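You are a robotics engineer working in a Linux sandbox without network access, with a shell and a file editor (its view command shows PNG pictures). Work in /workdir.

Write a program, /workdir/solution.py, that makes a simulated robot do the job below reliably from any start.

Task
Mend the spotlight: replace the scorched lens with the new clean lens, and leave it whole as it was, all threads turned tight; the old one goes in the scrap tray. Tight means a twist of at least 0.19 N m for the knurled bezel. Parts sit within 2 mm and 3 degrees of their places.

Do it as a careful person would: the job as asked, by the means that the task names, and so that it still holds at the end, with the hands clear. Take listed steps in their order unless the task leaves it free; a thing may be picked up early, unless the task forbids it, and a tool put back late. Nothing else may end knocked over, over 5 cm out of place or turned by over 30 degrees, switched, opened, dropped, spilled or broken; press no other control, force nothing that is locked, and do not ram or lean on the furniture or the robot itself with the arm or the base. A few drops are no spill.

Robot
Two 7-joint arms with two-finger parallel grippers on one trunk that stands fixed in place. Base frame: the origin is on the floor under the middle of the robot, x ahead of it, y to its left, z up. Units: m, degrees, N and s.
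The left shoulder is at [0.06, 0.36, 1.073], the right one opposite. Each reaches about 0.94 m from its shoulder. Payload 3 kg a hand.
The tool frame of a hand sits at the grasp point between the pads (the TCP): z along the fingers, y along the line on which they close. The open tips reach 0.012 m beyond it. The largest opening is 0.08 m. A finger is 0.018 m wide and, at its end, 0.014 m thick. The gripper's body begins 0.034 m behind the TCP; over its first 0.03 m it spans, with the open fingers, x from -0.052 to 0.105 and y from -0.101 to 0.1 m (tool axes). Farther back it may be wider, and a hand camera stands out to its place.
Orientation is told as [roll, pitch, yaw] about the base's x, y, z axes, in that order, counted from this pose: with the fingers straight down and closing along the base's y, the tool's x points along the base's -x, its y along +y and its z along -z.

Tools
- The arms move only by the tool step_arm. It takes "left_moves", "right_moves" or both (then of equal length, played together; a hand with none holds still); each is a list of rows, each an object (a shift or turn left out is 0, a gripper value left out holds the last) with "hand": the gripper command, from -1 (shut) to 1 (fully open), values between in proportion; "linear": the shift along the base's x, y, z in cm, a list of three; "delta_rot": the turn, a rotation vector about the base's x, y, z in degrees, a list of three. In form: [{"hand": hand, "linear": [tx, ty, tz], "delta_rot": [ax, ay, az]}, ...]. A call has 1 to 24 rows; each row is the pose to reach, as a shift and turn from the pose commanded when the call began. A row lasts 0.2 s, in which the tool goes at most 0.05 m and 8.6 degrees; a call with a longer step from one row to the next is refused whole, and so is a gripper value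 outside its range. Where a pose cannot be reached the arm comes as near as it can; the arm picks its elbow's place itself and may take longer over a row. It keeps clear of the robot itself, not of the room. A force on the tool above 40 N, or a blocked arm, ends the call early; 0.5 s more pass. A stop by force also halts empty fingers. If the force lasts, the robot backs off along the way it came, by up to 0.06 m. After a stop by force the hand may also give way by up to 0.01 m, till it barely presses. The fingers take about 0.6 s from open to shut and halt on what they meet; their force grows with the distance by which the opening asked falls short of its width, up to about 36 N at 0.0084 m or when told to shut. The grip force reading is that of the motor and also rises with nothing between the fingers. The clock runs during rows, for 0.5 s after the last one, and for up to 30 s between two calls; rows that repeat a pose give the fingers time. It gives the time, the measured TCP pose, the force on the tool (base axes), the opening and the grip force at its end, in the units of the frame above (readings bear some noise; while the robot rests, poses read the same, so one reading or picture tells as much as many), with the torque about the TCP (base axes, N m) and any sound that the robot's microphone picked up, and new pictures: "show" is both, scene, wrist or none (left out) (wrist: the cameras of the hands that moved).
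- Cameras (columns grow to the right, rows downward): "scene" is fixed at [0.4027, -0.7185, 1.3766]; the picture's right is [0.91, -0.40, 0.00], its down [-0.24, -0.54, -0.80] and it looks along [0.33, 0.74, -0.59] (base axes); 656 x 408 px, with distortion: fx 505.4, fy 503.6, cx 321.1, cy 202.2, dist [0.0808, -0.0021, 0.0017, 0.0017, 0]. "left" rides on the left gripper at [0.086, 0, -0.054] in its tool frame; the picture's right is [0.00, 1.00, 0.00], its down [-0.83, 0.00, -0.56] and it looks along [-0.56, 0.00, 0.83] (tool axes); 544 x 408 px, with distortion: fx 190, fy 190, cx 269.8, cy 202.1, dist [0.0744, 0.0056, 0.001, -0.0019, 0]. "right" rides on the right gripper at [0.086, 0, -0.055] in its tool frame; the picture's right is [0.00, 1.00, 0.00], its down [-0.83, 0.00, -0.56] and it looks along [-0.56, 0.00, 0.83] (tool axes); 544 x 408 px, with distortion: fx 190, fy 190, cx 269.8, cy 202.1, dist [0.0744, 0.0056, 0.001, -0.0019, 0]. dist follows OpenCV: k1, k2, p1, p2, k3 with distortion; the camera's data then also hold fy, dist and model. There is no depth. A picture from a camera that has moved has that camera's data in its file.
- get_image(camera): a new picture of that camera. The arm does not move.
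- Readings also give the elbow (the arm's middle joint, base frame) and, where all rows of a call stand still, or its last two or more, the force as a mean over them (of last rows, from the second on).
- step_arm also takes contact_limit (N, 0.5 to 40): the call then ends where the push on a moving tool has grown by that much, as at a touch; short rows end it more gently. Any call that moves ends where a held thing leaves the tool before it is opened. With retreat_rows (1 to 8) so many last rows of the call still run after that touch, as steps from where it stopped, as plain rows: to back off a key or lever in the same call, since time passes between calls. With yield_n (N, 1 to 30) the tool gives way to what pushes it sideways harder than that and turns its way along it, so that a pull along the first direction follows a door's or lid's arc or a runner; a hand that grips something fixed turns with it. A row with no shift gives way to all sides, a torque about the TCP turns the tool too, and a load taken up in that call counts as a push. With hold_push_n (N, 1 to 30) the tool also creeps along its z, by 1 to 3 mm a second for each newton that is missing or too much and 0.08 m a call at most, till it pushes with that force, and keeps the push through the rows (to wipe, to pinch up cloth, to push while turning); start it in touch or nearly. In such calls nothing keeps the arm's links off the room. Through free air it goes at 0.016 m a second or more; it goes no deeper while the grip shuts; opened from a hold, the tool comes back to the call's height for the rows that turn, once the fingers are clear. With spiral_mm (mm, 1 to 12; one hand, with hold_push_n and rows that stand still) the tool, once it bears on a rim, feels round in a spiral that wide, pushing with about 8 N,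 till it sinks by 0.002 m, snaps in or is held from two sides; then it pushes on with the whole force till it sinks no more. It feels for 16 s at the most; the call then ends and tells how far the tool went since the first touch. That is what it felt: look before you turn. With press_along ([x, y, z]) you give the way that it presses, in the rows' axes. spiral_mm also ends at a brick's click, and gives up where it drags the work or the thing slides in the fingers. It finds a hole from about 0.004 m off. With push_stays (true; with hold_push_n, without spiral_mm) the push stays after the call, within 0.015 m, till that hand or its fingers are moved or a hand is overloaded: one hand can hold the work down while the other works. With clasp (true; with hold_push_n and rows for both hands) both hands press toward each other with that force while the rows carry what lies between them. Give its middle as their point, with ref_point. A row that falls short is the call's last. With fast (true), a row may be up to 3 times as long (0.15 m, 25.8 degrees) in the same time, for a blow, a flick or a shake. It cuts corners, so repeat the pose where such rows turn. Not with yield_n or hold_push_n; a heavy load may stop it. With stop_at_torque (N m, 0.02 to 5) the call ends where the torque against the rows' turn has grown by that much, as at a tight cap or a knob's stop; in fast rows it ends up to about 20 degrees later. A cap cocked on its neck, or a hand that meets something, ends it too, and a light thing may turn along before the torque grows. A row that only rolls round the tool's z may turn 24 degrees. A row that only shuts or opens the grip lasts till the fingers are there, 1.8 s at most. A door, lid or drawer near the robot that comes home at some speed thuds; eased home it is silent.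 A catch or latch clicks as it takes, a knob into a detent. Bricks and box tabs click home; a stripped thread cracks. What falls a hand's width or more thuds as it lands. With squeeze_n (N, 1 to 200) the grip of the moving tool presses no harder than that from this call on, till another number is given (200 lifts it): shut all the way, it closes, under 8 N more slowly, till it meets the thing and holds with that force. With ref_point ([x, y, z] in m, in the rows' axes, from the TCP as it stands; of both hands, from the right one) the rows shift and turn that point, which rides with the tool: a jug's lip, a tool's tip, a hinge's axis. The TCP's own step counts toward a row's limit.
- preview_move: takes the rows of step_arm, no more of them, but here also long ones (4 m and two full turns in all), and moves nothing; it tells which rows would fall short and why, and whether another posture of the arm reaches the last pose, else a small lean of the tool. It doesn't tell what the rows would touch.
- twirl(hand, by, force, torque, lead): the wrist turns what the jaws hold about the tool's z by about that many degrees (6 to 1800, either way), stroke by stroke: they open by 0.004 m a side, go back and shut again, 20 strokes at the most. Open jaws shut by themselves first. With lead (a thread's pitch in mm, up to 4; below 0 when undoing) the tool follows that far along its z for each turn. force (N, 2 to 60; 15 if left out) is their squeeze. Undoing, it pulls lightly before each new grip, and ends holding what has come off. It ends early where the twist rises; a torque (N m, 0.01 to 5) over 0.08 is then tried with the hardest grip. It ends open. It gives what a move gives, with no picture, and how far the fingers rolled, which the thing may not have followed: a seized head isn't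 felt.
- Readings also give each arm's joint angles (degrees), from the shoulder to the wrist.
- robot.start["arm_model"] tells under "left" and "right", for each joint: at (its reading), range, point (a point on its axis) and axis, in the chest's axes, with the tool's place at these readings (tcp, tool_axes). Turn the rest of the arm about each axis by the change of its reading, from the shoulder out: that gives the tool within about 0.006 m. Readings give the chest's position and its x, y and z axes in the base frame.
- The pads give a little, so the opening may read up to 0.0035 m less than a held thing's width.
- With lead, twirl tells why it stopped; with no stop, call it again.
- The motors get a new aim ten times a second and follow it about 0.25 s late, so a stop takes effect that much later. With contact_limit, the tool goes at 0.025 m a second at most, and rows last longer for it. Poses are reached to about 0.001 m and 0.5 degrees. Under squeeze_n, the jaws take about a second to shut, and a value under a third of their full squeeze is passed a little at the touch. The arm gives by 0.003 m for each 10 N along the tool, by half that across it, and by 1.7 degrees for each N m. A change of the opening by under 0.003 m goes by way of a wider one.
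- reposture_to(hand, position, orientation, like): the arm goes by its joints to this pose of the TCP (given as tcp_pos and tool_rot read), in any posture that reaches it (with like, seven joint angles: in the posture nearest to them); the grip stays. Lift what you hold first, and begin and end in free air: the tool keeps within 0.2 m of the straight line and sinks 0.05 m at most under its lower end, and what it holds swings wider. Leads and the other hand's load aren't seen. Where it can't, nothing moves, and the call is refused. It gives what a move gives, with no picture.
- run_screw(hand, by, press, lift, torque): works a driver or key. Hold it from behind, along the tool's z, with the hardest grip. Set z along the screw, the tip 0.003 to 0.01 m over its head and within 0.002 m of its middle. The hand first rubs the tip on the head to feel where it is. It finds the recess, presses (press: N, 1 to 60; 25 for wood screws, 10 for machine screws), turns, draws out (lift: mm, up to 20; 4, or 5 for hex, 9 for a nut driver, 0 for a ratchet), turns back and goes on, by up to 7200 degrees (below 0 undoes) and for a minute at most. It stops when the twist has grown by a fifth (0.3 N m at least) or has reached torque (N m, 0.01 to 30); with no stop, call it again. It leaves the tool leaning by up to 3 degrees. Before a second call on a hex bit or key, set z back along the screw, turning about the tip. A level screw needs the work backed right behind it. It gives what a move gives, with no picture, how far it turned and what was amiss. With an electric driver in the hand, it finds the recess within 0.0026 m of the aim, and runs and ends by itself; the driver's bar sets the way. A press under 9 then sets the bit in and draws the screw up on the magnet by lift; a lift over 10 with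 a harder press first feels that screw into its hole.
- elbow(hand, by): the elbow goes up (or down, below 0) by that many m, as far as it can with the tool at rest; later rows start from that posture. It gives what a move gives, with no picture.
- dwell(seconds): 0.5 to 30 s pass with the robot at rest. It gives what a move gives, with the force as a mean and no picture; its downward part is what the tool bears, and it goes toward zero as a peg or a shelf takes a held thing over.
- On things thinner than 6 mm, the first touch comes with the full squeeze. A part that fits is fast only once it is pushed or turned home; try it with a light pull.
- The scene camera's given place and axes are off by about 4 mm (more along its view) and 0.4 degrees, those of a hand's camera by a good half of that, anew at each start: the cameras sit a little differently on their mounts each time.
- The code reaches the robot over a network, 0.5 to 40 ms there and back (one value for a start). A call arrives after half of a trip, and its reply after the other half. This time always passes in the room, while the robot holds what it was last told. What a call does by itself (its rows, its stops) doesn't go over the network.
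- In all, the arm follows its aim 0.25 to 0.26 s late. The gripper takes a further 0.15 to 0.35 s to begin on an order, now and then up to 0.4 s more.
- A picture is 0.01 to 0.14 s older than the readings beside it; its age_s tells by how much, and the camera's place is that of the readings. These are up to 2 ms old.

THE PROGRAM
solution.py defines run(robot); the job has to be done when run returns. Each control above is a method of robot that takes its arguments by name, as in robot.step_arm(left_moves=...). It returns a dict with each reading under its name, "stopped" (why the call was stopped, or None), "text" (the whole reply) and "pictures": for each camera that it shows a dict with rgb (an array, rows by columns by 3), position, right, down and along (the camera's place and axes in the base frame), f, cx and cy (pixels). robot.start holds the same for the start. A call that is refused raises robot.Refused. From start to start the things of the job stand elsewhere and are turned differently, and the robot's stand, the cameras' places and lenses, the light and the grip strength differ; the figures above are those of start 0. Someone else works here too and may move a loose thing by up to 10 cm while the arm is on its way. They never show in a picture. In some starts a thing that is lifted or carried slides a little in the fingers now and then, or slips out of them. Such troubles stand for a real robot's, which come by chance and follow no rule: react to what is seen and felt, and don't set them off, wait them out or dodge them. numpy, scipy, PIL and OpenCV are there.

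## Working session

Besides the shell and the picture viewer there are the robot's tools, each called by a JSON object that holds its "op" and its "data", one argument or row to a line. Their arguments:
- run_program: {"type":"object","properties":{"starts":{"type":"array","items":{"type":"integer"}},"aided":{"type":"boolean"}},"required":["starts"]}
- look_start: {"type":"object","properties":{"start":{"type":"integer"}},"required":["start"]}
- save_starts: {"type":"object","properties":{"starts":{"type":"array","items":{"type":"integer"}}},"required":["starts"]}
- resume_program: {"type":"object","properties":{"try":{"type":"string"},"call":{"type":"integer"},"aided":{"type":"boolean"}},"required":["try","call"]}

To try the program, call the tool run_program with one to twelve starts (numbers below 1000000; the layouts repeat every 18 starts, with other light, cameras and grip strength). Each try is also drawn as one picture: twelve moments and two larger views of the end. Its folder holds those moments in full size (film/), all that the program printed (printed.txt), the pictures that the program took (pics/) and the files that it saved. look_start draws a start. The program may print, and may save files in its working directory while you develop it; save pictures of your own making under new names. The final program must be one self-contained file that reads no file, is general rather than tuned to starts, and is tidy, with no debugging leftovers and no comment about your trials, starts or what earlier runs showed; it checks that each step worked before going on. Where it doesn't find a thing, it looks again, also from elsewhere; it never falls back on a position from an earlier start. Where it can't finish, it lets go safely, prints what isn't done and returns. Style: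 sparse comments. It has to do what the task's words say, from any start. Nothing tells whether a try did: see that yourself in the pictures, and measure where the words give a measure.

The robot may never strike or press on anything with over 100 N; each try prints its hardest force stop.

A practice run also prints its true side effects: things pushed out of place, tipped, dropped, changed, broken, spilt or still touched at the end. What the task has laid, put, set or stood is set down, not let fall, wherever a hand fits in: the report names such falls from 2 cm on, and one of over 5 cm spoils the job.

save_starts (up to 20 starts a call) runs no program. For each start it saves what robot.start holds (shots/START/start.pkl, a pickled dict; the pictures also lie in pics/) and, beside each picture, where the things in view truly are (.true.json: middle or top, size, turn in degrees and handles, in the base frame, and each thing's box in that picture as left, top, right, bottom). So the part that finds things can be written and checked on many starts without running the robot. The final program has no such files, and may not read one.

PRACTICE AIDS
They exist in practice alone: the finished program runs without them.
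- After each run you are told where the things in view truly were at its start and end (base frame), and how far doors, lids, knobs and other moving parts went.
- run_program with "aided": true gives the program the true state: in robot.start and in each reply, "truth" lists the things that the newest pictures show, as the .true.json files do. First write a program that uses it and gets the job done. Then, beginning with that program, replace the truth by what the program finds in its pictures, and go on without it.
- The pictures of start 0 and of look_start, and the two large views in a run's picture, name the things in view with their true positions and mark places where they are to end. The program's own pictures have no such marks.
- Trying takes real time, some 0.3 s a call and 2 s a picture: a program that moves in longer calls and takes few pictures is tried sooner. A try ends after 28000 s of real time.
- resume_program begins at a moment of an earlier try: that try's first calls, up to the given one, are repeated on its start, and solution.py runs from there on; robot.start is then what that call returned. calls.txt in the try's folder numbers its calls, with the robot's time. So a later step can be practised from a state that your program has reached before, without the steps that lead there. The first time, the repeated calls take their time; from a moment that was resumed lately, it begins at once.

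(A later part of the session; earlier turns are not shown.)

```bash
cd /workdir; for s in 62 63; do echo "=== $s"; grep -v "cand" runs/022_start$s/log.txt | grep -v "truth" | cut -c1-190; done
```

```text
=== 62
[0 0] == find the spotlight, the clean lens and the tray
[4 4.1]    spotlight [ 0.7647 -0.0072  0.8263]
[23 34.1]    calibrated 0.7399 [ 0.7652 -0.0099] [-2.1543 -0.4076  3.598  -2.3695 -0.1187 -0.6455]
[23 34.1] == take the bezel off
[65 93.8]    aside bezel 0 [0.6325 0.03   0.7564] [  0.       0.     194.2611] [-40, -43, -42, -33, -38, -35, -38, -14]
[65 93.8] INJECT plan {'bezel': [np.str_('flip'), 'seat'], 'scorched lens': [np.str_('trayrim')], 'clean lens': [np.str_('way'), 'rim']}
[65 93.8]    aside bezel 4 [0.595  0.0525 0.7564] [  0.       0.     137.6296] [364, 99, -18, 209, 107, 332, -16, 291, 407, 446, 212, 494, 142, -25, 295, 423, 497, 411, 109, 373, 419, 189, 5
[82 129.1] INJECT bezel flip [0.5542 0.0099 0.85  ]
[82 129.1] HITCH remove_bezel Slipped(Part(name='bezel', radius=0.0285, height=0.025, inner=0.017, rise=0.0, foot=0.0125, grip=0.004), array([0.5542, 0.0099, 0.85  ]))
[86 135.7]       leads bezel [(array([0.585 , 0.0505, 0.7621]), 1.77)]
[92 145.9]       inspect bezel [0.5896 0.0572 0.7559] 12 0.59 0.62
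[92 145.9]    plan bezel 0 (0, 'right', array([0.5896, 0.0572, 0.7564]), array([  0.    ,   0.    , 208.2243]))
[102 162.1]    right it bezel (180, 90)
[102 162.1]    aside bezel 4 [0.595  0.05   0.7564] [  0.       0.     137.4613] [364, 99, -17, 210, 113, -16, 292, 291, 406, 446, 381, 213, 495, 142, -25, 173, 327, 497, -3, -16, 313, 337, 
[122 201.7]       leads bezel [(array([0.595 , 0.052 , 0.7523]), 1.82), (array([0.9093, 0.15  , 0.7713]), 1.18)]
[128 212.3]       inspect bezel [0.5921 0.0521 0.754 ] 8 0.59 0.66
[128 212.3]    plan bezel 0 (0, 'right', array([0.5921, 0.0521, 0.7564]), array([  0.    ,   0.    , 207.7511]))
[143 232.1]    aside bezel 0 [0.6325 0.03   0.7564] [  0.       0.     204.2611] [-39, -43, -42, -33, -40, -37, -39, -14]
[150 241.3] == put the scorched lens in the scrap tray
[150 241.3]    plan scorched lens 0 (2, 'right', array([ 0.7652, -0.0099,  0.8376]), array([  0.   ,   0.   , 196.403]))
[159 251.7]    plan tray (5, 'right', array([ 0.655 , -0.13  ,  0.7636]), array([  0.    ,   0.    , 191.1361]))
[162 256.1] INJECT scorched lens trayrim [ 0.6914 -0.09    0.8144]
[162 256.1] HITCH scrap_old_lens Slipped(Part(name='scorched lens', radius=0.0204, height=0.0146, inner=0.0153, rise=0.003, foot=0.0087, grip=0.011), array([ 0.6914, -0.09  ,  0.8144]))
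[167 264.3]       leads scorched lens [(array([ 0.6974, -0.0886,  0.7646]), 1.86), (array([ 0.8085, -0.3432,  0.7605]), 1.1), (array([ 0.8349, -0.2235,  0.7633]), 0.97), (array([ 0.8086, -0.
[173 276.4]       inspect scorched lens [ 0.696  -0.089   0.7676] 32 0.36 0.58
[173 276.4]    plan scorched lens 32 (181, 'right', array([ 0.696 , -0.089 ,  0.7816]), array([  0.    , -28.    , 112.6072]))
[181 291.0]    right it scorched lens ()
[181 291.0]    aside scorched lens 1 [0.6025 0.1175 0.775 ] [  0.     -28.      71.3492] [-22, -26, -17, -15, -4, -30, -29, 176]
[185 300.6] HITCH scrap_old_lens Hitch('the scorched lens did not come down where it should')
[185 300.6]    plan tray (1, 'right', array([ 0.655, -0.13 ,  0.779]), array([  0.    , -28.    ,  61.1361]))
[189 309.8] HITCH scrap_old_lens Hitch('the scorched lens did not come down where it should')
[189 309.8]    plan tray (2, 'right', array([ 0.655, -0.13 ,  0.779]), array([  0.    , -28.    , 121.1361]))
[193 318.2] HITCH scrap_old_lens Hitch('the scorched lens did not come down where it should')
[193 318.2]    plan tray (3, 'right', array([ 0.655, -0.13 ,  0.779]), array([  0.    , -28.    , 151.1361]))
[197 326.1] HITCH scrap_old_lens Hitch('the scorched lens did not come down where it should')
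[197 326.1]    plan tray (3, 'right', array([ 0.655, -0.13 ,  0.779]), array([  0.    , -28.    , 191.1361]))
[201 334.1] HITCH scrap_old_lens Hitch('the scorched lens did not come down where it should')
[201 334.1]    aside scorched lens 3 [0.6025 0.1175 0.775 ] [  0.     -28.      41.3492] [-20, -23, -14, -13, -1, -26, -26, 176]
=== 63
[0 0] == find the spotlight, the clean lens and the tray
[4 4.8]    spotlight [ 0.7653 -0.11    0.8271]
[23 34.4]    calibrated 0.7398 [ 0.7653 -0.1097] [-0.0724 -1.4565  5.1291 -5.3227 -1.6349 -0.9868]
[23 34.4] == take the bezel off
[65 95.8]    aside bezel 0 [ 0.6775 -0.0325  0.7563] [  0.      0.    177.936] [-44, -10, -40, -36, -44, -39, -31, -36]
[65 95.8] INJECT plan {'bezel': [np.str_('way'), 'seat'], 'scorched lens': [np.str_('rim')], 'clean lens': [np.str_('way'), 'rim']}
[67 98.6] HEARD ['heard: thud']
[68 99.6] INJECT bezel way [ 0.7079 -0.0618  0.8682]
[68 99.6] HITCH remove_bezel Slipped(Part(name='bezel', radius=0.0285, height=0.025, inner=0.017, rise=0.0, foot=0.0125, grip=0.004), array([ 0.7079, -0.0618,  0.8682]))
[72 106.7]       leads bezel [(array([ 0.6818, -0.0217,  0.7522]), 1.84), (array([ 0.9278, -0.0929,  0.7679]), 1.29), (array([ 0.9404, -0.1599,  0.7678]), 1.05)]
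[78 118.1]       inspect bezel [ 0.6774 -0.0224  0.7548] 10 0.58 0.66
[78 118.1]    plan bezel 0 (0, 'right', array([ 0.6774, -0.0224,  0.7563]), array([  0.    ,   0.    , 178.6637]))
[87 130.4]    plan bezel 0 (202, 'right', array([0.6094, 0.0149, 0.7563]), array([  0.,   0., 180.]))
[98 144.9]    right it bezel ()
[98 144.9]    aside bezel 0 [ 0.6775 -0.0325  0.7563] [  0.      0.    177.936] [-45, -11, -42, -38, -45, -40, -43, -36]
[108 161.5]       leads bezel [(array([ 0.6786, -0.0294,  0.7527]), 1.75), (array([ 0.9718, -0.2688,  0.7713]), 1.17), (array([ 0.9124, -0.1401,  0.7721]), 1.22), (array([ 0.9365, -0.0049,  
[114 173.7]       inspect bezel [ 0.6755 -0.0317  0.7551] 5 0.58 0.65
[114 173.7]    plan bezel 0 (2, 'right', array([ 0.6755, -0.0317,  0.7563]), array([  0.    ,   0.    , 178.0745]))
[127 192.3]    aside bezel 0 [ 0.675  -0.03    0.7563] [  0.       0.     178.2135] [-45, -11, -42, -38, -45, -40, -39, -17]
[134 201.4] == put the scorched lens in the scrap tray
[134 201.4]    plan scorched lens 0 (2, 'right', array([ 0.7653, -0.1097,  0.8375]), array([  0.    ,   0.    , 179.5342]))
[142 211.4]    plan tray (5, 'right', array([ 0.6275, -0.1875,  0.7635]), array([  0.    ,   0.    , 186.9046]))
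[145 214.8] INJECT scorched lens rim [ 0.7554 -0.109   0.8713]
[145 214.8] HITCH scrap_old_lens Slipped(Part(name='scorched lens', radius=0.0204, height=0.0146, inner=0.0153, rise=0.003, foot=0.0087, grip=0.011), array([ 0.7554, -0.109 ,  0.8713]))
[149 221.8]       leads scorched lens [(array([0.8278, 0.1137, 0.7614]), 1.15), (array([ 0.8741, -0.3566,  0.7565]), 1.04), (array([ 0.8064, -0.3246,  0.7568]), 1.25), (array([ 0.8011, -0.09
[155 234.5]       inspect scorched lens [ 0.753  -0.1108  0.8333] 2 0.48 0.75
[155 234.5]    plan scorched lens 0 (1, 'right', array([ 0.753 , -0.1108,  0.8403]), array([  0.    ,   0.    , 189.7753]))
[165 247.0]    right it scorched lens ()
[165 247.0]    aside scorched lens 1 [ 0.7875 -0.2275  0.7595] [  0.       0.     140.3208] [-18, -42, -33, -17, -8, 594, -7, 365]
[175 265.0]       leads scorched lens [(array([ 0.7864, -0.2279,  0.754 ]), 1.93), (array([ 0.8865, -0.3407,  0.7511]), 1.06), (array([0.841 , 0.133 , 0.7629]), 0.92)]
[181 276.3]       inspect scorched lens [ 0.7887 -0.2274  0.7487] 7 0.52 0.8
[181 276.3]    plan scorched lens 0 (1, 'right', array([ 0.7887, -0.2274,  0.7595]), array([  0.    ,   0.    , 140.3143]))
[192 293.9]    plan tray (5, 'right', array([ 0.6275, -0.1875,  0.7635]), array([  0.    ,   0.    , 146.9046]))
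[199 304.6] == put the clean lens in
[199 304.6]    plan clean lens 0 (7, 'right', array([ 0.584 , -0.0697,  0.7595]), array([  0.,   0., 180.]))
[210 321.6] INJECT clean lens way [ 0.591  -0.0719  0.8703]
[210 321.6] HITCH fit_clean_lens Slipped(Part(name='clean lens', radius=0.0204, height=0.0146, inner=0.0153, rise=0.003, foot=0.0087, grip=0.011), array([ 0.591 , -0.0719,  0.8703]))
[214 328.3]       leads clean lens [(array([ 0.5928, -0.0717,  0.7489]), 2.6)]
[220 338.6]       inspect clean lens [ 0.5912 -0.0717  0.7504] 6 0.73 0.95
[220 338.6]    plan clean lens 0 (1, 'right', array([ 0.5912, -0.0717,  0.7595]), array([  0.    ,   0.    , 168.4854]))
[235 362.2] INJECT clean lens rim [ 0.7625 -0.1135  0.8718]
[235 362.2] HITCH fit_clean_lens Slipped(Part(name='clean lens', radius=0.0204, height=0.0146, inner=0.0153, rise=0.003, foot=0.0087, grip=0.011), array([ 0.7625, -0.1135,  0.8718]))
[239 369.0]       leads clean lens [(array([ 0.8162, -0.0417,  0.7524]), 2.34)]
[245 379.2]       inspect clean lens [ 0.8177 -0.0399  0.7502] 8 0.73 1.0
[245 379.2]    plan clean lens 0 (285, 'right', array([ 0.8177, -0.0399,  0.7625]), array([  0.    ,  12.    , 192.9036]))
[257 397.6]    right it clean lens ()
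[257 397.6]    aside clean lens 8 [ 0.7875 -0.2275  0.7655] [  0.      12.     -39.6792] [-22, -36, -32, -15, 166, 418, -16, 176]
[258 401.0] HEARD ['heard: thud', 'stopped in row 13 (right hand): the held thing left the tool; the commanded pose is now the measured one']
[258 401.0] HITCH fit_clean_lens Slipped(Part(name='clean lens', radius=0.0204, height=0.0146, inner=0.0153, rise=0.003, foot=0.0087, grip=0.011), array([ 0.8111, -0.0854,  0.8747]))
[261 406.8]       leads clean lens [(array([ 0.9155, -0.0443,  0.7554]), 2.33)]
[267 418.2]       inspect clean lens [ 0.921  -0.0434  0.7492] 31 0.45 0.66
[267 418.2]    plan clean lens 31 None
[267 418.2] HITCH fit_clean_lens Hitch('the clean lens is out of reach')
[270 426.7]       leads clean lens [(array([ 0.9165, -0.0426,  0.7521]), 2.41)]
[276 436.6]       inspect clean lens [ 0.9208 -0.0421  0.7485] 29 0.45 0.65
[276 436.6]    plan clean lens 29 None
[276 436.6] HITCH fit_clean_lens Hitch('the clean lens is out of reach')
[279 445.2]       leads clean lens [(array([ 0.9166, -0.0426,  0.752 ]), 2.38)]
[285 455.3]       inspect clean lens [ 0.9207 -0.0423  0.7487] 29 0.45 0.65
[285 455.3]    plan clean lens 29 None
[285 455.3] HITCH fit_clean_lens Hitch('the clean lens is out of reach')
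```

```bash
cd /workdir && for s in 64 65; do echo "=== $s"; grep -v "cand" runs/022_start$s/log.txt | grep -v "truth" | cut -c1-190; done
```

```text
=== 64
[0 0] == find the spotlight, the clean lens and the tray
[4 4.3]    spotlight [ 0.7642 -0.0133  0.8224]
[23 32.9]    calibrated 0.7398 [ 0.7654 -0.0102] [ 2.1998  2.0554  0.814  -0.6153 -1.2905 -0.3162]
[23 32.9] == take the bezel off
[65 94.2]    aside bezel 0 [ 0.6825 -0.095   0.7563] [  0.       0.     183.0551] [-41, -40, -41, -40, -42, -41, -38, -10]
[65 94.2] INJECT plan {'bezel': [np.str_('flip'), 'seat'], 'scorched lens': [np.str_('way')], 'clean lens': [np.str_('edge'), 'rim']}
[65 94.2]    aside bezel 53 [ 0.5875 -0.09    0.7563] [  0.       0.     187.1014] [320, 255, 363, 269, 219, 273, 257, 268, 335, 386, 306, 216, 371, 338, 246, 633, 171, 431, 400, 465, 466, 1
[82 133.2] INJECT bezel flip [ 0.5196 -0.093   0.85  ]
[82 133.2] HITCH remove_bezel Slipped(Part(name='bezel', radius=0.0285, height=0.025, inner=0.017, rise=0.0, foot=0.0125, grip=0.004), array([ 0.5196, -0.093 ,  0.85  ]))
[86 140.8]       leads bezel [(array([ 0.5778, -0.0967,  0.7609]), 1.76), (array([ 0.7931, -0.2707,  0.7671]), 1.19), (array([0.9292, 0.1986, 0.7604]), 0.75), (array([ 0.9175, -0.0566,  0.76
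[92 152.8]       inspect bezel [ 0.5812 -0.0932  0.7564] 4 0.6 0.55
[92 152.8]    plan bezel 0 (2, 'right', array([ 0.5812, -0.0932,  0.7563]), array([  0.    ,   0.    , 117.1024]))
[102 170.7]       leads bezel [(array([ 0.7977, -0.2717,  0.7635]), 1.3), (array([ 0.9106, -0.0771,  0.7647]), 1.11)]
[108 182.0]       inspect bezel [ 0.6056 -0.1747  0.7563] 8 0.58 0.55
[108 182.0]    plan bezel 0 (6, 'right', array([ 0.6056, -0.1747,  0.7563]), array([ 0.    ,  0.    , 98.7497]))
[119 200.9]    right it bezel (180, 90)
[119 200.9]    aside bezel 7 [ 0.6525 -0.1275  0.7563] [  0.       0.     -38.5798] [316, 300, 252, 167, 159, 14, -34, -22, 220, 333, -34, 363, 305, 367, 3, -30, 193, -24, 374, 97, 418, 464,
[139 242.2]       leads bezel [(array([ 0.7968, -0.3672,  0.7748]), 1.22), (array([ 0.661 , -0.1325,  0.7498]), 1.91), (array([ 0.9629, -0.1431,  0.7704]), 1.07)]
[145 253.6]       inspect bezel [ 0.6567 -0.1315  0.7555] 8 0.61 0.64
[145 253.6]    plan bezel 0 (1, 'right', array([ 0.6567, -0.1315,  0.7563]), array([  0.    ,   0.    , 150.9499]))
[161 274.7]    aside bezel 0 [ 0.8    -0.125   0.7563] [  0.       0.     137.6134] [-43, -42, -44, -43, -43, -42, -42, -41]
[168 285.5] == put the scorched lens in the scrap tray
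[168 285.5]    plan scorched lens 0 (2, 'right', array([ 0.7654, -0.0102,  0.8375]), array([  0.    ,   0.    , 136.3759]))
[177 295.9]    plan tray (5, 'right', array([0.6375, 0.0325, 0.7635]), array([  0. ,   0. , 124.2]))
[179 299.0] HEARD ['heard: thud']
[180 299.9] INJECT scorched lens way [0.6479 0.0289 0.8723]
[180 299.9] HITCH scrap_old_lens Slipped(Part(name='scorched lens', radius=0.0204, height=0.0146, inner=0.0153, rise=0.003, foot=0.0087, grip=0.011), array([0.6479, 0.0289, 0.8723]))
[184 305.3]       leads scorched lens [(array([0.6509, 0.03  , 0.7515]), 2.32), (array([0.8204, 0.2241, 0.757 ]), 1.27), (array([0.6137, 0.4219, 0.7566]), 1.15)]
[190 316.7]       inspect scorched lens [0.6476 0.0303 0.758 ] 23 0.63 0.58
[190 316.7]    plan scorched lens 23 (214, 'right', array([0.6476, 0.0303, 0.769 ]), array([ 0.    ,  0.    , 80.2634]))
[195 329.9] HITCH scrap_old_lens Hitch('the right hand met something on its way down')
[195 329.9]    plan scorched lens 23 (248, 'left', array([0.6476, 0.0303, 0.769 ]), array([  0.    ,   0.    , -99.7366]))
[202 346.9] HITCH scrap_old_lens Hitch('the left hand met something on its way down')
[202 346.9]    plan scorched lens 23 (251, 'right', array([0.6476, 0.0303, 0.772 ]), array([ 0.    , 30.    , 80.2634]))
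[211 363.3] HITCH scrap_old_lens Hitch('the right hand met something on its way down')
[211 363.3]    plan scorched lens 23 (271, 'right', array([0.6476, 0.0303, 0.769 ]), array([ 0.    ,  0.    , 80.2634]))
[219 374.2] HITCH scrap_old_lens Hitch('the right hand met something on its way down')
[219 374.2]    plan scorched lens 23 (283, 'left', array([0.6476, 0.0303, 0.772 ]), array([  0.    , -28.    , -99.7366]))
[230 392.6] HITCH scrap_old_lens Hitch('the left hand met something on its way down')
=== 65
[0 0] == find the spotlight, the clean lens and the tray
[4 5.9]    spotlight [0.7637 0.0856 0.8241]
[24 35.1]    calibrated 0.7397 [0.7649 0.0895] [ 2.1156  0.8814  5.5441 -0.8799 -1.9778 -0.6986]
[24 35.1] == take the bezel off
[63 93.4]    aside bezel 13 [0.8175 0.18   0.7562] [   0.        0.     -123.3632] [-13, -14, -9, 284, -16, -13, -12, -1]
[63 93.4] INJECT plan {'bezel': [np.str_('back'), 'seat'], 'scorched lens': [np.str_('trayrim')], 'clean lens': [np.str_('edge'), 'rim']}
[64 95.6] HITCH remove_bezel Slipped(Part(name='bezel', radius=0.0285, height=0.025, inner=0.017, rise=0.0, foot=0.0125, grip=0.004), array([0.76  , 0.0892, 0.8685]))
[68 101.3]       leads bezel [(array([ 0.8361, -0.1709,  0.7504]), 1.06), (array([0.7666, 0.0894, 0.8346]), 1.65)]
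[74 112.3]       inspect bezel [0.7675 0.0894 0.8336] 10 0.58 0.48
[74 112.3]    plan bezel 0 (2, 'left', array([0.7675, 0.0894, 0.8373]), array([   0.    ,    0.    , -190.9297]))
[81 122.3]    right it bezel ()
[81 122.3]    aside bezel 8 [0.725  0.2025 0.7562] [  0.       0.     -63.3202] [-14, -30, -13, -18, -20, -13, -3, -4]
[82 125.5] HITCH remove_bezel Slipped(Part(name='bezel', radius=0.0285, height=0.025, inner=0.017, rise=0.0, foot=0.0125, grip=0.004), array([0.7481, 0.1406, 0.8698]))
[86 132.3]       leads bezel [(array([0.9503, 0.175 , 0.764 ]), 1.29), (array([0.7445, 0.1805, 0.7439]), 1.87), (array([ 0.8144, -0.139 ,  0.7656]), 1.05)]
[92 143.8]       inspect bezel [0.7385 0.1821 0.7544] 2 0.58 0.55
[92 143.8]    plan bezel 0 (11, 'left', array([0.7385, 0.1821, 0.7562]), array([  0.   ,   0.   , -84.684]))
[104 163.1]    right it bezel (180, 90)
[104 163.1]    aside bezel 51 [0.58   0.2    0.7562] [   0.        0.     -177.0989] [302, 275, 306, 328, 249, 304, 365, 570, 364, 306, 545, 361, 497, 287, 542, 239, 371, 313, 262, 300, 536,
[105 166.8] HITCH remove_bezel Slipped(Part(name='bezel', radius=0.0285, height=0.025, inner=0.017, rise=0.0, foot=0.0125, grip=0.004), array([0.6997, 0.1869, 0.8178]))
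[109 173.4]       leads bezel [(array([ 0.9516, -0.4123,  0.7619]), 0.82), (array([ 0.8087, -0.1692,  0.7669]), 1.05)]
[115 184.0]       inspect bezel [0.7383 0.1818 0.7561] 8 0.59 0.55
[115 184.0]    plan bezel 0 (11, 'left', array([0.7383, 0.1818, 0.7562]), array([  0.    ,   0.    , -84.7151]))
[132 207.6]    right it bezel (180, 90)
[132 207.6]    aside bezel 140 [0.5875 0.1025 0.7562] [   0.        0.     -126.0192] [302, 275, 306, 328, 247, 304, 365, 570, 364, 306, 351, 361, 497, 287, 542, 222, 371, 313, 227, 265, 536
[133 211.7] HITCH remove_bezel Slipped(Part(name='bezel', radius=0.0285, height=0.025, inner=0.017, rise=0.0, foot=0.0125, grip=0.004), array([0.6619, 0.1397, 0.8179]))
[137 218.0]       leads bezel []
[143 227.9]       inspect bezel [0.7358 0.1774 0.7544] 4 0.58 0.53
[143 227.9]    plan bezel 0 (37, 'left', array([0.7358, 0.1774, 0.7592]), array([  0.    , -12.    , -75.1142]))
[154 247.1]    right it bezel ()
[154 247.1]    aside bezel 13 [0.75   0.2025 0.7622] [  0.     -12.     -52.8538] [-24, -23, -29, -25, -19, 125, -21, 320]
[155 250.0] HITCH remove_bezel Slipped(Part(name='bezel', radius=0.0285, height=0.025, inner=0.017, rise=0.0, foot=0.0125, grip=0.004), array([0.7499, 0.2029, 0.8105]))
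[159 255.7]       leads bezel [(array([ 0.8362, -0.1673,  0.7727]), 1.05), (array([0.7639, 0.2187, 0.7531]), 1.73), (array([ 0.8798, -0.248 ,  0.7724]), 0.83)]
[165 267.1]       inspect bezel [0.7628 0.2187 0.7559] 8 0.57 0.59
[165 267.1]    plan bezel 0 (9, 'left', array([0.7628, 0.2187, 0.7562]), array([ 0.    ,  0.    , 48.6395]))
[177 289.7]    right it bezel (180, 90)
[177 289.7]    aside bezel 45 [0.58   0.1975 0.7562] [   0.        0.     -167.3503] [307, 273, 249, 328, 247, 302, 370, 570, 343, 243, 329, 329, 544, 290, 502, 213, 373, 316, 188, 245, 542,
[198 336.8]       leads bezel [(array([0.5801, 0.1938, 0.7521]), 1.81)]
[204 347.0]       inspect bezel [0.5757 0.1968 0.7543] 5 0.57 0.51
[204 347.0]    plan bezel 0 (1, 'left', array([0.5757, 0.1968, 0.7562]), array([   0.    ,    0.    , -187.5533]))
[216 365.2]    aside bezel 5 [0.75   0.2025 0.7562] [ 0.      0.     57.1462] [-33, -30, -35, -32, -21, -5, -14, 272]
[224 383.6] == put the scorched lens in the scrap tray
[224 383.6]    plan scorched lens 0 (2, 'left', array([0.7649, 0.0895, 0.8374]), array([ 0.    ,  0.    , 49.0078]))
[232 393.0]    plan tray (5, 'left', array([ 0.64  , -0.005 ,  0.7634]), array([ 0.    ,  0.    , 37.8155]))
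[235 397.3] INJECT scorched lens trayrim [0.6837 0.0278 0.814 ]
[235 397.3] HITCH scrap_old_lens Slipped(Part(name='scorched lens', radius=0.0204, height=0.0146, inner=0.0153, rise=0.003, foot=0.0087, grip=0.011), array([0.6837, 0.0278, 0.814 ]))
[239 402.7]       leads scorched lens [(array([0.6325, 0.0056, 0.7472]), 2.28), (array([ 0.8322, -0.1533,  0.7643]), 0.9), (array([ 0.8059, -0.1259,  0.756 ]), 1.17)]
[245 414.2]       inspect scorched lens [0.6293 0.0083 0.7547] 11 0.6 0.72
[245 414.2]    plan scorched lens 0 (141, 'left', array([0.6293, 0.0083, 0.7634]), array([   0.    ,    0.    , -201.7075]))
[254 429.3] HITCH scrap_old_lens Hitch('the left hand met something on its way down')
[254 429.3]    plan scorched lens 0 (145, 'left', array([0.6304, 0.0097, 0.7634]), array([0., 0., 0.]))
[261 444.1] HITCH scrap_old_lens Hitch('the left hand met something on its way down')
[261 444.1]    plan scorched lens 0 (176, 'right', array([0.6304, 0.0097, 0.7634]), array([0., 0., 0.]))
[268 459.7] HITCH scrap_old_lens Hitch('the right hand met something on its way down')
[268 459.7]    plan scorched lens 0 (180, 'right', array([0.6304, 0.0097, 0.7634]), array([  0.,   0., 180.]))
[277 475.6] HITCH scrap_old_lens Hitch('the right hand met something on its way down')
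[277 475.6]    plan scorched lens 0 (180, 'left', array([0.6304, 0.0097, 0.7664]), array([  0., -28.,   0.]))
[286 495.0] HITCH scrap_old_lens Hitch('the left hand met something on its way down')
```

```bash
cd /workdir && grep -n "" runs/022_start65/moves.txt | sed -n '/^[0-9]*:79 l/,/^[0-9]*:83 l/p;/^[0-9]*:101 l/,/^[0-9]*:106 l/p;/^[0-9]*:130 l/,/^[0-9]*:134 l/p;/^[0-9]*:152 l/,/^[0-9]*:156 l/p;/^[0-9]*:175 l/,/^[0-9]*:181 l/p' | grep -v "cand\|aside" | cut -c1-260; grep truth runs/022_start65/log.txt | cut -c1-120 | sed -n 8,34p
```

```text
106:79 l 120.1 1   [0.7682 0.0897 0.8371] [ -0.1   0.1 169.2] F [-0.2 -0.2 -0.3] Mz 0.0 w 0.0801 
107:80 l 120.8 1   [0.767  0.0892 0.8371] [ -0.1   0.1 169.2] F [-1.  -0.4 -0.7] Mz 0.03 w 0.0801 
108:81 l 122.3 1 -1 {'squeeze_n': 25} [0.767  0.0893 0.8371] [ -0.2   0.1 169.2] F [-0.3  0.5  0.3] Mz 0.01 w 0.0569 
109:   right it bezel ()
111:82 l 125.5 22   [0.7481 0.1406 0.8698] [   0.4    0.  -133.1] F [ 0.1 -1.3  0.2] Mz 0.01 w 0.0136 ['stopped in row 12 (left hand): the held thing left the tool; the commanded pose is now the measured one']
112:HITCH remove_bezel Slipped(Part(name='bezel', radius=0.0285, height=0.025, inner=0.017, rise=0.0, foot=0.0125, grip=0.004), array([0.7481, 0.1406, 0.8698]))
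113:83 l 127.1 1 1.0  [0.748  0.1402 0.8696] [   0.3   -0.1 -133.1] F [-0.7 -0.9 -0.1] Mz -0.01 w 0.0802 
150:101 l 160.1 1   [0.7387 0.1815 0.756 ] [ -0.3   0.  -84.9] F [-0.8  0.1  0.1] Mz -0.06 w 0.0802 
151:102 l 160.9 1   [0.7387 0.1816 0.756 ] [ -0.3   0.  -84.9] F [-0.9 -0.7  0.3] Mz -0.01 w 0.0802 
152:103 l 161.6 1   [0.7397 0.1819 0.7558] [ -0.3   0.  -84.9] F [-0.5 -0.1 -0.6] Mz 0.02 w 0.0802 
153:104 l 163.1 1 -1 {'squeeze_n': 25} [0.7397 0.1818 0.7558] [ -0.3   0.  -84.9] F [-0.6  0.7  0.9] Mz -0.02 w 0.058 
154:   right it bezel (180, 90)
156:105 l 166.8 17   [0.6997 0.1869 0.8178] [   0.     0.  -107.9] F [-0.4  1.3  0.3] Mz -0.01 w 0.0153 ['stopped in row 8 (left hand): the held thing left the tool; the commanded pose is now the measured one']
157:HITCH remove_bezel Slipped(Part(name='bezel', radius=0.0285, height=0.025, inner=0.017, rise=0.0, foot=0.0125, grip=0.004), array([0.6997, 0.1869, 0.8178]))
158:106 l 168.4 1 1.0  [0.7    0.1861 0.8176] [   0.     0.  -107.8] F [-0.2 -0.1 -0.6] Mz 0.02 w 0.0799 
201:130 l 205.3 1   [0.7406 0.1815 0.7563] [  0.   -0.1 -84.6] F [-0.2 -0.4 -0.6] Mz 0.01 w 0.0799 
202:131 l 206.0 1   [0.7396 0.1811 0.7565] [  0.   -0.1 -84.6] F [-0.8 -0.3 -0.2] Mz 0.03 w 0.0799 
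203:132 l 207.6 1 -1 {'squeeze_n': 25} [0.7397 0.181  0.7565] [  0.1   0.  -84.6] F [-0.3  0.3  2.7] Mz -0.01 w 0.0571 
204:   right it bezel (180, 90)
206:133 l 211.7 12   [0.6619 0.1397 0.8179] [   0.3   -0.1 -105.9] F [-0.1  0.4 -0.4] Mz 0.04 w 0.0101 ['stopped in row 8 (left hand): the held thing left the tool; the commanded pose is now the measured one']
207:HITCH remove_bezel Slipped(Part(name='bezel', radius=0.0285, height=0.025, inner=0.017, rise=0.0, foot=0.0125, grip=0.004), array([0.6619, 0.1397, 0.8179]))
208:134 l 213.2 1 1.0  [0.6621 0.1406 0.8182] [   0.4    0.1 -105.7] F [ 0.   0.8 -0.2] Mz 0.02 w 0.08 
250:152 l 244.6 10  {'contact_limit': 4} [0.7363 0.1768 0.7588] [  0.2 -12.  -75.1] F [0.7 0.8 0.6] Mz 0.03 w 0.08 
251:153 l 245.3 1   [0.7364 0.1769 0.7589] [  0.2 -12.  -75.1] F [-0.5 -0.8 -0.7] Mz 0.01 w 0.08 
252:154 l 247.1 1 -1 {'squeeze_n': 25} [0.7363 0.1769 0.7588] [  0.2 -12.  -75.1] F [ 1.  -0.2  0.1] Mz 0.02 w 0.0584 
253:   right it bezel ()
255:155 l 250.0 5   [0.7499 0.2029 0.8105] [  0.1 -11.9 -52.8] F [-0.5  0.5 -0.1] Mz -0.01 w 0.0113 ['stopped in row 5 (left hand): the held thing left the tool; the commanded pose is now the measured one']
256:HITCH remove_bezel Slipped(Part(name='bezel', radius=0.0285, height=0.025, inner=0.017, rise=0.0, foot=0.0125, grip=0.004), array([0.7499, 0.2029, 0.8105]))
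257:156 l 251.8 1 1.0  [0.7501 0.2029 0.8105] [  0.2 -11.9 -52.8] F [-0.4  0.8  0.2] Mz 0.01 w 0.08 
297:175 l 287.4 10  {'contact_limit': 4} [0.7641 0.2193 0.7559] [ 0.2 -0.1 48.7] F [0.1 0.2 0. ] Mz 0.0 w 0.08 
298:176 l 288.2 1   [0.7641 0.2192 0.756 ] [ 0.2 -0.1 48.7] F [-0.9  0.6 -0.2] Mz 0.03 w 0.08 
299:177 l 289.7 1 -1 {'squeeze_n': 25} [0.7641 0.2191 0.7561] [ 0.2 -0.1 48.7] F [-0.1 -0.2  0. ] Mz 0.03 w 0.0585 
300:   right it bezel (180, 90)
302:178 l 296.7 24   [0.6244 0.2035 0.8006] [   0.    -0.4 -114.6] F [ 0.4 -0.3 -1.2] Mz -0.01 w 0.0585 
303:179 l 298.6 7   [0.5795 0.1974 0.797 ] [   0.1   -0.1 -167. ] F [-0.1 -0.4 -1.2] Mz -0.01 w 0.0585 
304:180 l 299.6 2  {'show': 'wrist'} [0.5795 0.1975 0.7968] [   0.1   -0.1 -167.5] F [ 1.3 -0.1 -0.2] Mz -0.02 w 0.0585 
305:      truth [('clean', [0.633, 0.155, 0.749], 0), ('knurl', [0.58, 0.197, 0.793], 180), ('scorc', [0.766, 0.09, 0.827], 0), ('scrap', [0.64, 0.0, 0.752], 0)]
306:181 l 301.4 6  {'contact_limit': 4} [0.5801 0.1978 0.7685] [   0.1   -0.1 -167.5] F [ 0.  -0.3 -0.6] Mz 0.02 w 0.0585 
[68 101.3]       truth [('clean', [0.633, 0.155, 0.749], 0), ('knurl', [0.768, 0.09, 0.833], 9), ('scorc', [0.765, 0.089
[70 104.7]       truth [('clean', [0.633, 0.155, 0.749], 0), ('knurl', [0.768, 0.09, 0.833], 9), ('scorc', [0.765, 0.089
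[72 108.5]       truth [('clean', [0.633, 0.155, 0.749], 0), ('knurl', [0.768, 0.09, 0.833], 9), ('scorc', [0.765, 0.089
[74 112.3]       truth [('clean', [0.633, 0.155, 0.749], 0), ('knurl', [0.768, 0.09, 0.833], 9), ('scorc', [0.765, 0.089
[86 132.3]       truth [('clean', [0.633, 0.155, 0.749], 0), ('knurl', [0.74, 0.182, 0.753], 180), ('scorc', [0.766, 0.0
[88 136.3]       truth [('clean', [0.633, 0.155, 0.749], 0), ('knurl', [0.74, 0.182, 0.753], 180), ('scorc', [0.766, 0.0
[90 140.1]       truth [('clean', [0.633, 0.155, 0.749], 0), ('knurl', [0.74, 0.182, 0.753], 180), ('scorc', [0.766, 0.0
[92 143.8]       truth [('clean', [0.633, 0.155, 0.749], 0), ('knurl', [0.74, 0.182, 0.753], 180), ('scorc', [0.766, 0.0
[95 150.7]       truth [('clean', [0.633, 0.155, 0.749], 0), ('knurl', [0.74, 0.182, 0.753], 180), ('scorc', [0.766, 0.0
[98 156.0]       truth [('clean', [0.633, 0.155, 0.749], 0), ('knurl', [0.74, 0.182, 0.753], 180), ('scorc', [0.766, 0.0
[109 173.4]       truth [('clean', [0.633, 0.155, 0.749], 0), ('knurl', [0.74, 0.182, 0.753], 180), ('scorc', [0.766, 0.
[111 176.5]       truth [('clean', [0.633, 0.155, 0.749], 0), ('knurl', [0.74, 0.182, 0.753], 180), ('scorc', [0.766, 0.
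[113 180.3]       truth [('clean', [0.633, 0.155, 0.749], 0), ('knurl', [0.74, 0.182, 0.753], 180), ('scorc', [0.766, 0.
[115 184.0]       truth [('clean', [0.633, 0.155, 0.749], 0), ('knurl', [0.74, 0.182, 0.753], 180), ('scorc', [0.766, 0.
[118 191.4]       truth [('clean', [0.633, 0.155, 0.749], 0), ('knurl', [0.74, 0.182, 0.753], 180), ('scorc', [0.766, 0.
[124 199.0]       truth [('clean', [0.633, 0.155, 0.749], 0), ('knurl', [0.74, 0.182, 0.753], 180), ('scorc', [0.766, 0.
[137 218.0]       truth [('clean', [0.633, 0.155, 0.749], 0), ('knurl', [0.737, 0.177, 0.753], 180), ('scorc', [0.766, 0
[139 220.3]       truth [('clean', [0.633, 0.155, 0.749], 0), ('knurl', [0.737, 0.177, 0.753], 180), ('scorc', [0.766, 0
[141 224.1]       truth [('clean', [0.633, 0.155, 0.749], 0), ('knurl', [0.737, 0.177, 0.753], 180), ('scorc', [0.766, 0
[143 227.9]       truth [('clean', [0.633, 0.155, 0.749], 0), ('knurl', [0.737, 0.177, 0.753], 180), ('scorc', [0.766, 0
[146 235.1]       truth [('clean', [0.633, 0.155, 0.749], 0), ('knurl', [0.737, 0.177, 0.753], 180), ('scorc', [0.766, 0
[150 241.2]       truth [('clean', [0.633, 0.155, 0.749], 0), ('knurl', [0.737, 0.177, 0.753], 180), ('scorc', [0.766, 0
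[159 255.7]       truth [('clean', [0.633, 0.155, 0.749], 0), ('knurl', [0.764, 0.219, 0.753], 180), ('scorc', [0.766, 0
[161 259.6]       truth [('clean', [0.633, 0.155, 0.749], 0), ('knurl', [0.764, 0.219, 0.753], 180), ('scorc', [0.766, 0
[163 263.4]       truth [('clean', [0.633, 0.155, 0.749], 0), ('knurl', [0.764, 0.219, 0.753], 180), ('scorc', [0.766, 0
[165 267.1]       truth [('clean', [0.633, 0.155, 0.749], 0), ('knurl', [0.764, 0.219, 0.753], 180), ('scorc', [0.766, 0
[169 277.9]       truth [('clean', [0.633, 0.155, 0.749], 0), ('knurl', [0.764, 0.219, 0.753], 180), ('scorc', [0.766, 0
```

```bash
cd /workdir && sed -n '/^174 r/,/^190 r/p' runs/022_start62/moves.txt | grep -v "cand\|aside" | cut -c1-280
```

```text
174 r 281.2 11   [ 0.6962 -0.0893  0.8742] [  0.  -27.8 112.3] F [ 0.   0.4 -0.2] Mz 0.01 w 0.0798 
175 r 282.3 1 0.5699999999999998  [ 0.6958 -0.0898  0.8743] [  0.  -27.7 112.3] F [ 0.2 -0.8  1.3] Mz -0.01 w 0.0632 
176 r 283.0 1   [ 0.6958 -0.0898  0.8742] [  0.  -27.7 112.3] F [ 0.   0.4 -0.3] Mz 0.02 w 0.0632 
177 r 283.7 1   [ 0.6952 -0.0886  0.8743] [  0.  -27.7 112.3] F [ 0.5 -0.1 -0.3] Mz 0.0 w 0.0632 
178 r 284.5 1   [ 0.6957 -0.089   0.875 ] [  0.  -27.7 112.3] F [-0.8 -0.4 -0.4] Mz -0.01 w 0.0632 
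179 r 288.8 19  {'contact_limit': 4} [ 0.6959 -0.0889  0.7823] [  0.  -27.8 112.3] F [0.4 0.4 0.6] Mz 0.05 w 0.0632 
180 r 289.5 1   [ 0.6959 -0.0888  0.7824] [  0.  -27.7 112.3] F [ 0.3 -0.2  0.2] Mz 0.0 w 0.0632 
181 r 291.0 1 -1 {'squeeze_n': 25} [ 0.6959 -0.0889  0.7824] [  0.  -27.8 112.3] F [ 0.9 -0.2  0.1] Mz -0.01 w 0.0409 
   right it scorched lens ()
182 r 294.7 13   [0.6039 0.1175 0.7905] [ -0.1 -28.   71.2] F [-0.5 -1.3 -0.6] Mz 0.01 w 0.0409 
183 r 295.6 2  {'show': 'wrist'} [0.6037 0.1175 0.7904] [ -0.1 -28.   71.3] F [ 0.   0.6 -1. ] Mz -0.04 w 0.0409 
      truth [('clean', [0.712, 0.087, 0.749], 0), ('knurl', [0.634, 0.031, 0.753], 0), ('scorc', [0.604, 0.118, 0.781], 0), ('scrap', [0.653, -0.132, 0.752], 0)]
184 r 296.3 1  {'contact_limit': 4} [0.6039 0.1176 0.7876] [ -0.1 -28.   71.3] F [ 1.2 -0.9 -0.4] Mz 0.0 w 0.0409 
185 r 300.6 19  {'contact_limit': 3} [0.6028 0.1175 0.76  ] [ -0.1 -28.   71.3] F [ 0.8 -0.5  0.1] Mz -0.01 w 0.0409 
HITCH scrap_old_lens Hitch('the scorched lens did not come down where it should')
   plan tray (1, 'right', array([ 0.655, -0.13 ,  0.779]), array([  0.    , -28.    ,  61.1361]))
186 r 303.9 13   [ 0.6553 -0.1286  0.7953] [ -0.1 -27.9  61.2] F [0.5 0.3 0.1] Mz -0.01 w 0.0409 
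187 r 304.8 2  {'show': 'wrist'} [ 0.6554 -0.1285  0.7951] [ -0.1 -27.8  61.2] F [-0.2 -0.5 -0.5] Mz -0.04 w 0.0409 
      truth [('clean', [0.712, 0.087, 0.749], 0), ('knurl', [0.634, 0.031, 0.753], 0), ('scorc', [0.656, -0.128, 0.786], 0), ('scrap', [0.653, -0.132, 0.752], 0)]
188 r 305.5 1  {'contact_limit': 4} [ 0.6556 -0.1285  0.7919] [ -0.1 -27.8  61.1] F [ 0.  -0.4  0.7] Mz 0.01 w 0.0409 
189 r 309.8 19  {'contact_limit': 3} [ 0.6552 -0.1297  0.7652] [ -0.1 -27.8  61.2] F [0.4 0.1 0.1] Mz -0.02 w 0.0409 
HITCH scrap_old_lens Hitch('the scorched lens did not come down where it should')
   plan tray (2, 'right', array([ 0.655, -0.13 ,  0.779]), array([  0.    , -28.    , 121.1361]))
190 r 312.2 9   [ 0.6542 -0.1304  0.7943] [  0.  -27.8 120.5] F [-1.  -0.2  0.5] Mz -0.03 w 0.0409 
```

```bash
cd /workdir && sed -n 98,108p runs/022_start65/calls.txt | cut -c1-250; cat > solution.py <<'EOF'
import numpy as np
def run(robot):
    def show(r, tag):
        t = [x for x in r.get('truth') or [] if x['name'] == 'knurled bezel']
        print(tag, r['t'], r['left_tcp_pos'], 'w', r['left_gripper_width'], 'ff', r['left_finger_force'], 'F', r['left_contact_force'], r['stopped'], t and (t[0]['centre'], t[0]['tilt']))
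    show(robot.step_arm(left_moves=[{'hand': -1}], squeeze_n=25, show='wrist'), 'shut')
    for k in range(4):
        show(robot.step_arm(left_moves=[{'linear': [0, 0, 0.5]}], show='wrist'), 'up')
    for k in range(3):
        show(robot.step_arm(left_moves=[{'linear': [0, 0, 2]}], show='wrist'), 'up')
EOF
```

```text
98 156.0 s step_arm
99 156.8 s step_arm
100 159.4 s step_arm
101 160.1 s step_arm
102 160.9 s step_arm
103 161.6 s step_arm
104 163.1 s step_arm
105 166.8 s step_arm
106 168.4 s step_arm
107 169.5 s step_arm
108 172.4 s step_arm
```

{"op": "resume_program", "data": {
  "try": "022_start65",
  "call": 103,
  "aided": true
}}

```text
start 65: the program ran to its end; ended at 169 s after 8 calls; force stops 0; side effects: none; picture: runs/023_start65/film.png
truly, at the start (base frame, m): clean lens middle [0.633, 0.155, 0.749], turned -176.0 degrees; knurled bezel middle [0.765, 0.09, 0.825], turned -90.0 degrees; scorched lens middle [0.765, 0.09, 0.827], turned -90.0 degrees; scrap top [0.64, 0.0, 0.744], turned -104.0 degrees; blue plug middle [0.673, -0.214, 0.746], turned -90.0 degrees; yellow plug middle [0.629, -0.202, 0.746], turned -90.0 degrees; red plug middle [0.585, -0.259, 0.746], turned -90.0 degrees; green plug middle [0.717, -0.252, 0.746], turned -90.0 degrees; glow paint jar middle [0.67, 0.48, 0.767], turned -90.0 degrees; red tape gun middle [0.734, 0.356, 0.769], turned 2.0 degrees; scrap tray middle [0.64, 0.0, 0.752], turned -104.0 degrees; cobweb pack middle [0.77, 0.48, 0.758], turned -2.0 degrees
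truly, at the end (base frame, m): clean lens middle [0.633, 0.155, 0.749], turned -176.0 degrees; knurled bezel middle [0.739, 0.184, 0.753], turned -40.0 degrees; scorched lens middle [0.766, 0.09, 0.827], turned -92.0 degrees; scrap top [0.64, 0.0, 0.744], turned -104.0 degrees; red tape gun middle [0.734, 0.356, 0.769], turned 2.0 degrees; scrap tray middle [0.64, 0.0, 0.752], turned -104.0 degrees; cobweb pack middle [0.77, 0.48, 0.758], turned -2.0 degrees; glow paint jar middle [0.67, 0.48, 0.767], turned -90.0 degrees; spotlight leaflet middle [1.039, 0.047, 0.873], turned -99.0 degrees; marking tape roll middle [0.87, 0.48, 0.752], turned 0.0 degrees; red plug middle [0.585, -0.259, 0.746], turned -90.0 degrees; yellow plug middle [0.629, -0.202, 0.746], turned -90.0 degrees; blue plug middle [0.673, -0.214, 0.746], turned -90.0 degrees; green plug middle [0.717, -0.252, 0.746], turned -90.0 degrees
truly, parts that move: wall kit carton right wall turns from 90 (shut) to 0 (open) degrees: 2 at the start, 2 to 2 on the way, 2 at the end
shut 163.1 [0.7397, 0.1818, 0.7558] w 0.0581 ff 23.6 F [-0.6, -0.3, 0.0] None ([0.74, 0.182, 0.753], 180)
up 163.9 [0.7397, 0.182, 0.7609] w 0.0581 ff 23.6 F [0.5, -0.2, -0.6] None ([0.74, 0.182, 0.758], 180)
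up 164.6 [0.74, 0.1822, 0.7662] w 0.0581 ff 23.9 F [0.3, 0.4, 0.2] None ([0.74, 0.182, 0.763], 180)
up 165.4 [0.7399, 0.1822, 0.7713] w 0.0581 ff 23.8 F [-0.1, -0.5, -0.6] None ([0.74, 0.183, 0.768], 180)
up 166.1 [0.7399, 0.1823, 0.777] w 0.0584 ff 0.0 F [-0.3, 0.2, 0.4] None ([0.74, 0.184, 0.753], 180)
up 167.4 [0.7396, 0.1813, 0.7962] w 0.0561 ff 23.3 F [0.5, -0.2, -0.4] None ([0.74, 0.183, 0.772], 180)
up 168.1 [0.7393, 0.182, 0.8159] w 0.0485 ff 0.1 F [-0.1, 0.1, -0.3] None ([0.739, 0.184, 0.754], 180)
up 169.2 [0.7398, 0.1821, 0.8369] w 0.0164 ff 0.1 F [0.5, 0.4, -0.6] stopped in row 1 (left hand): the held thing left the tool; the commanded pose is now the measured one ([0.739, 0.184, 0.753], 180)
```

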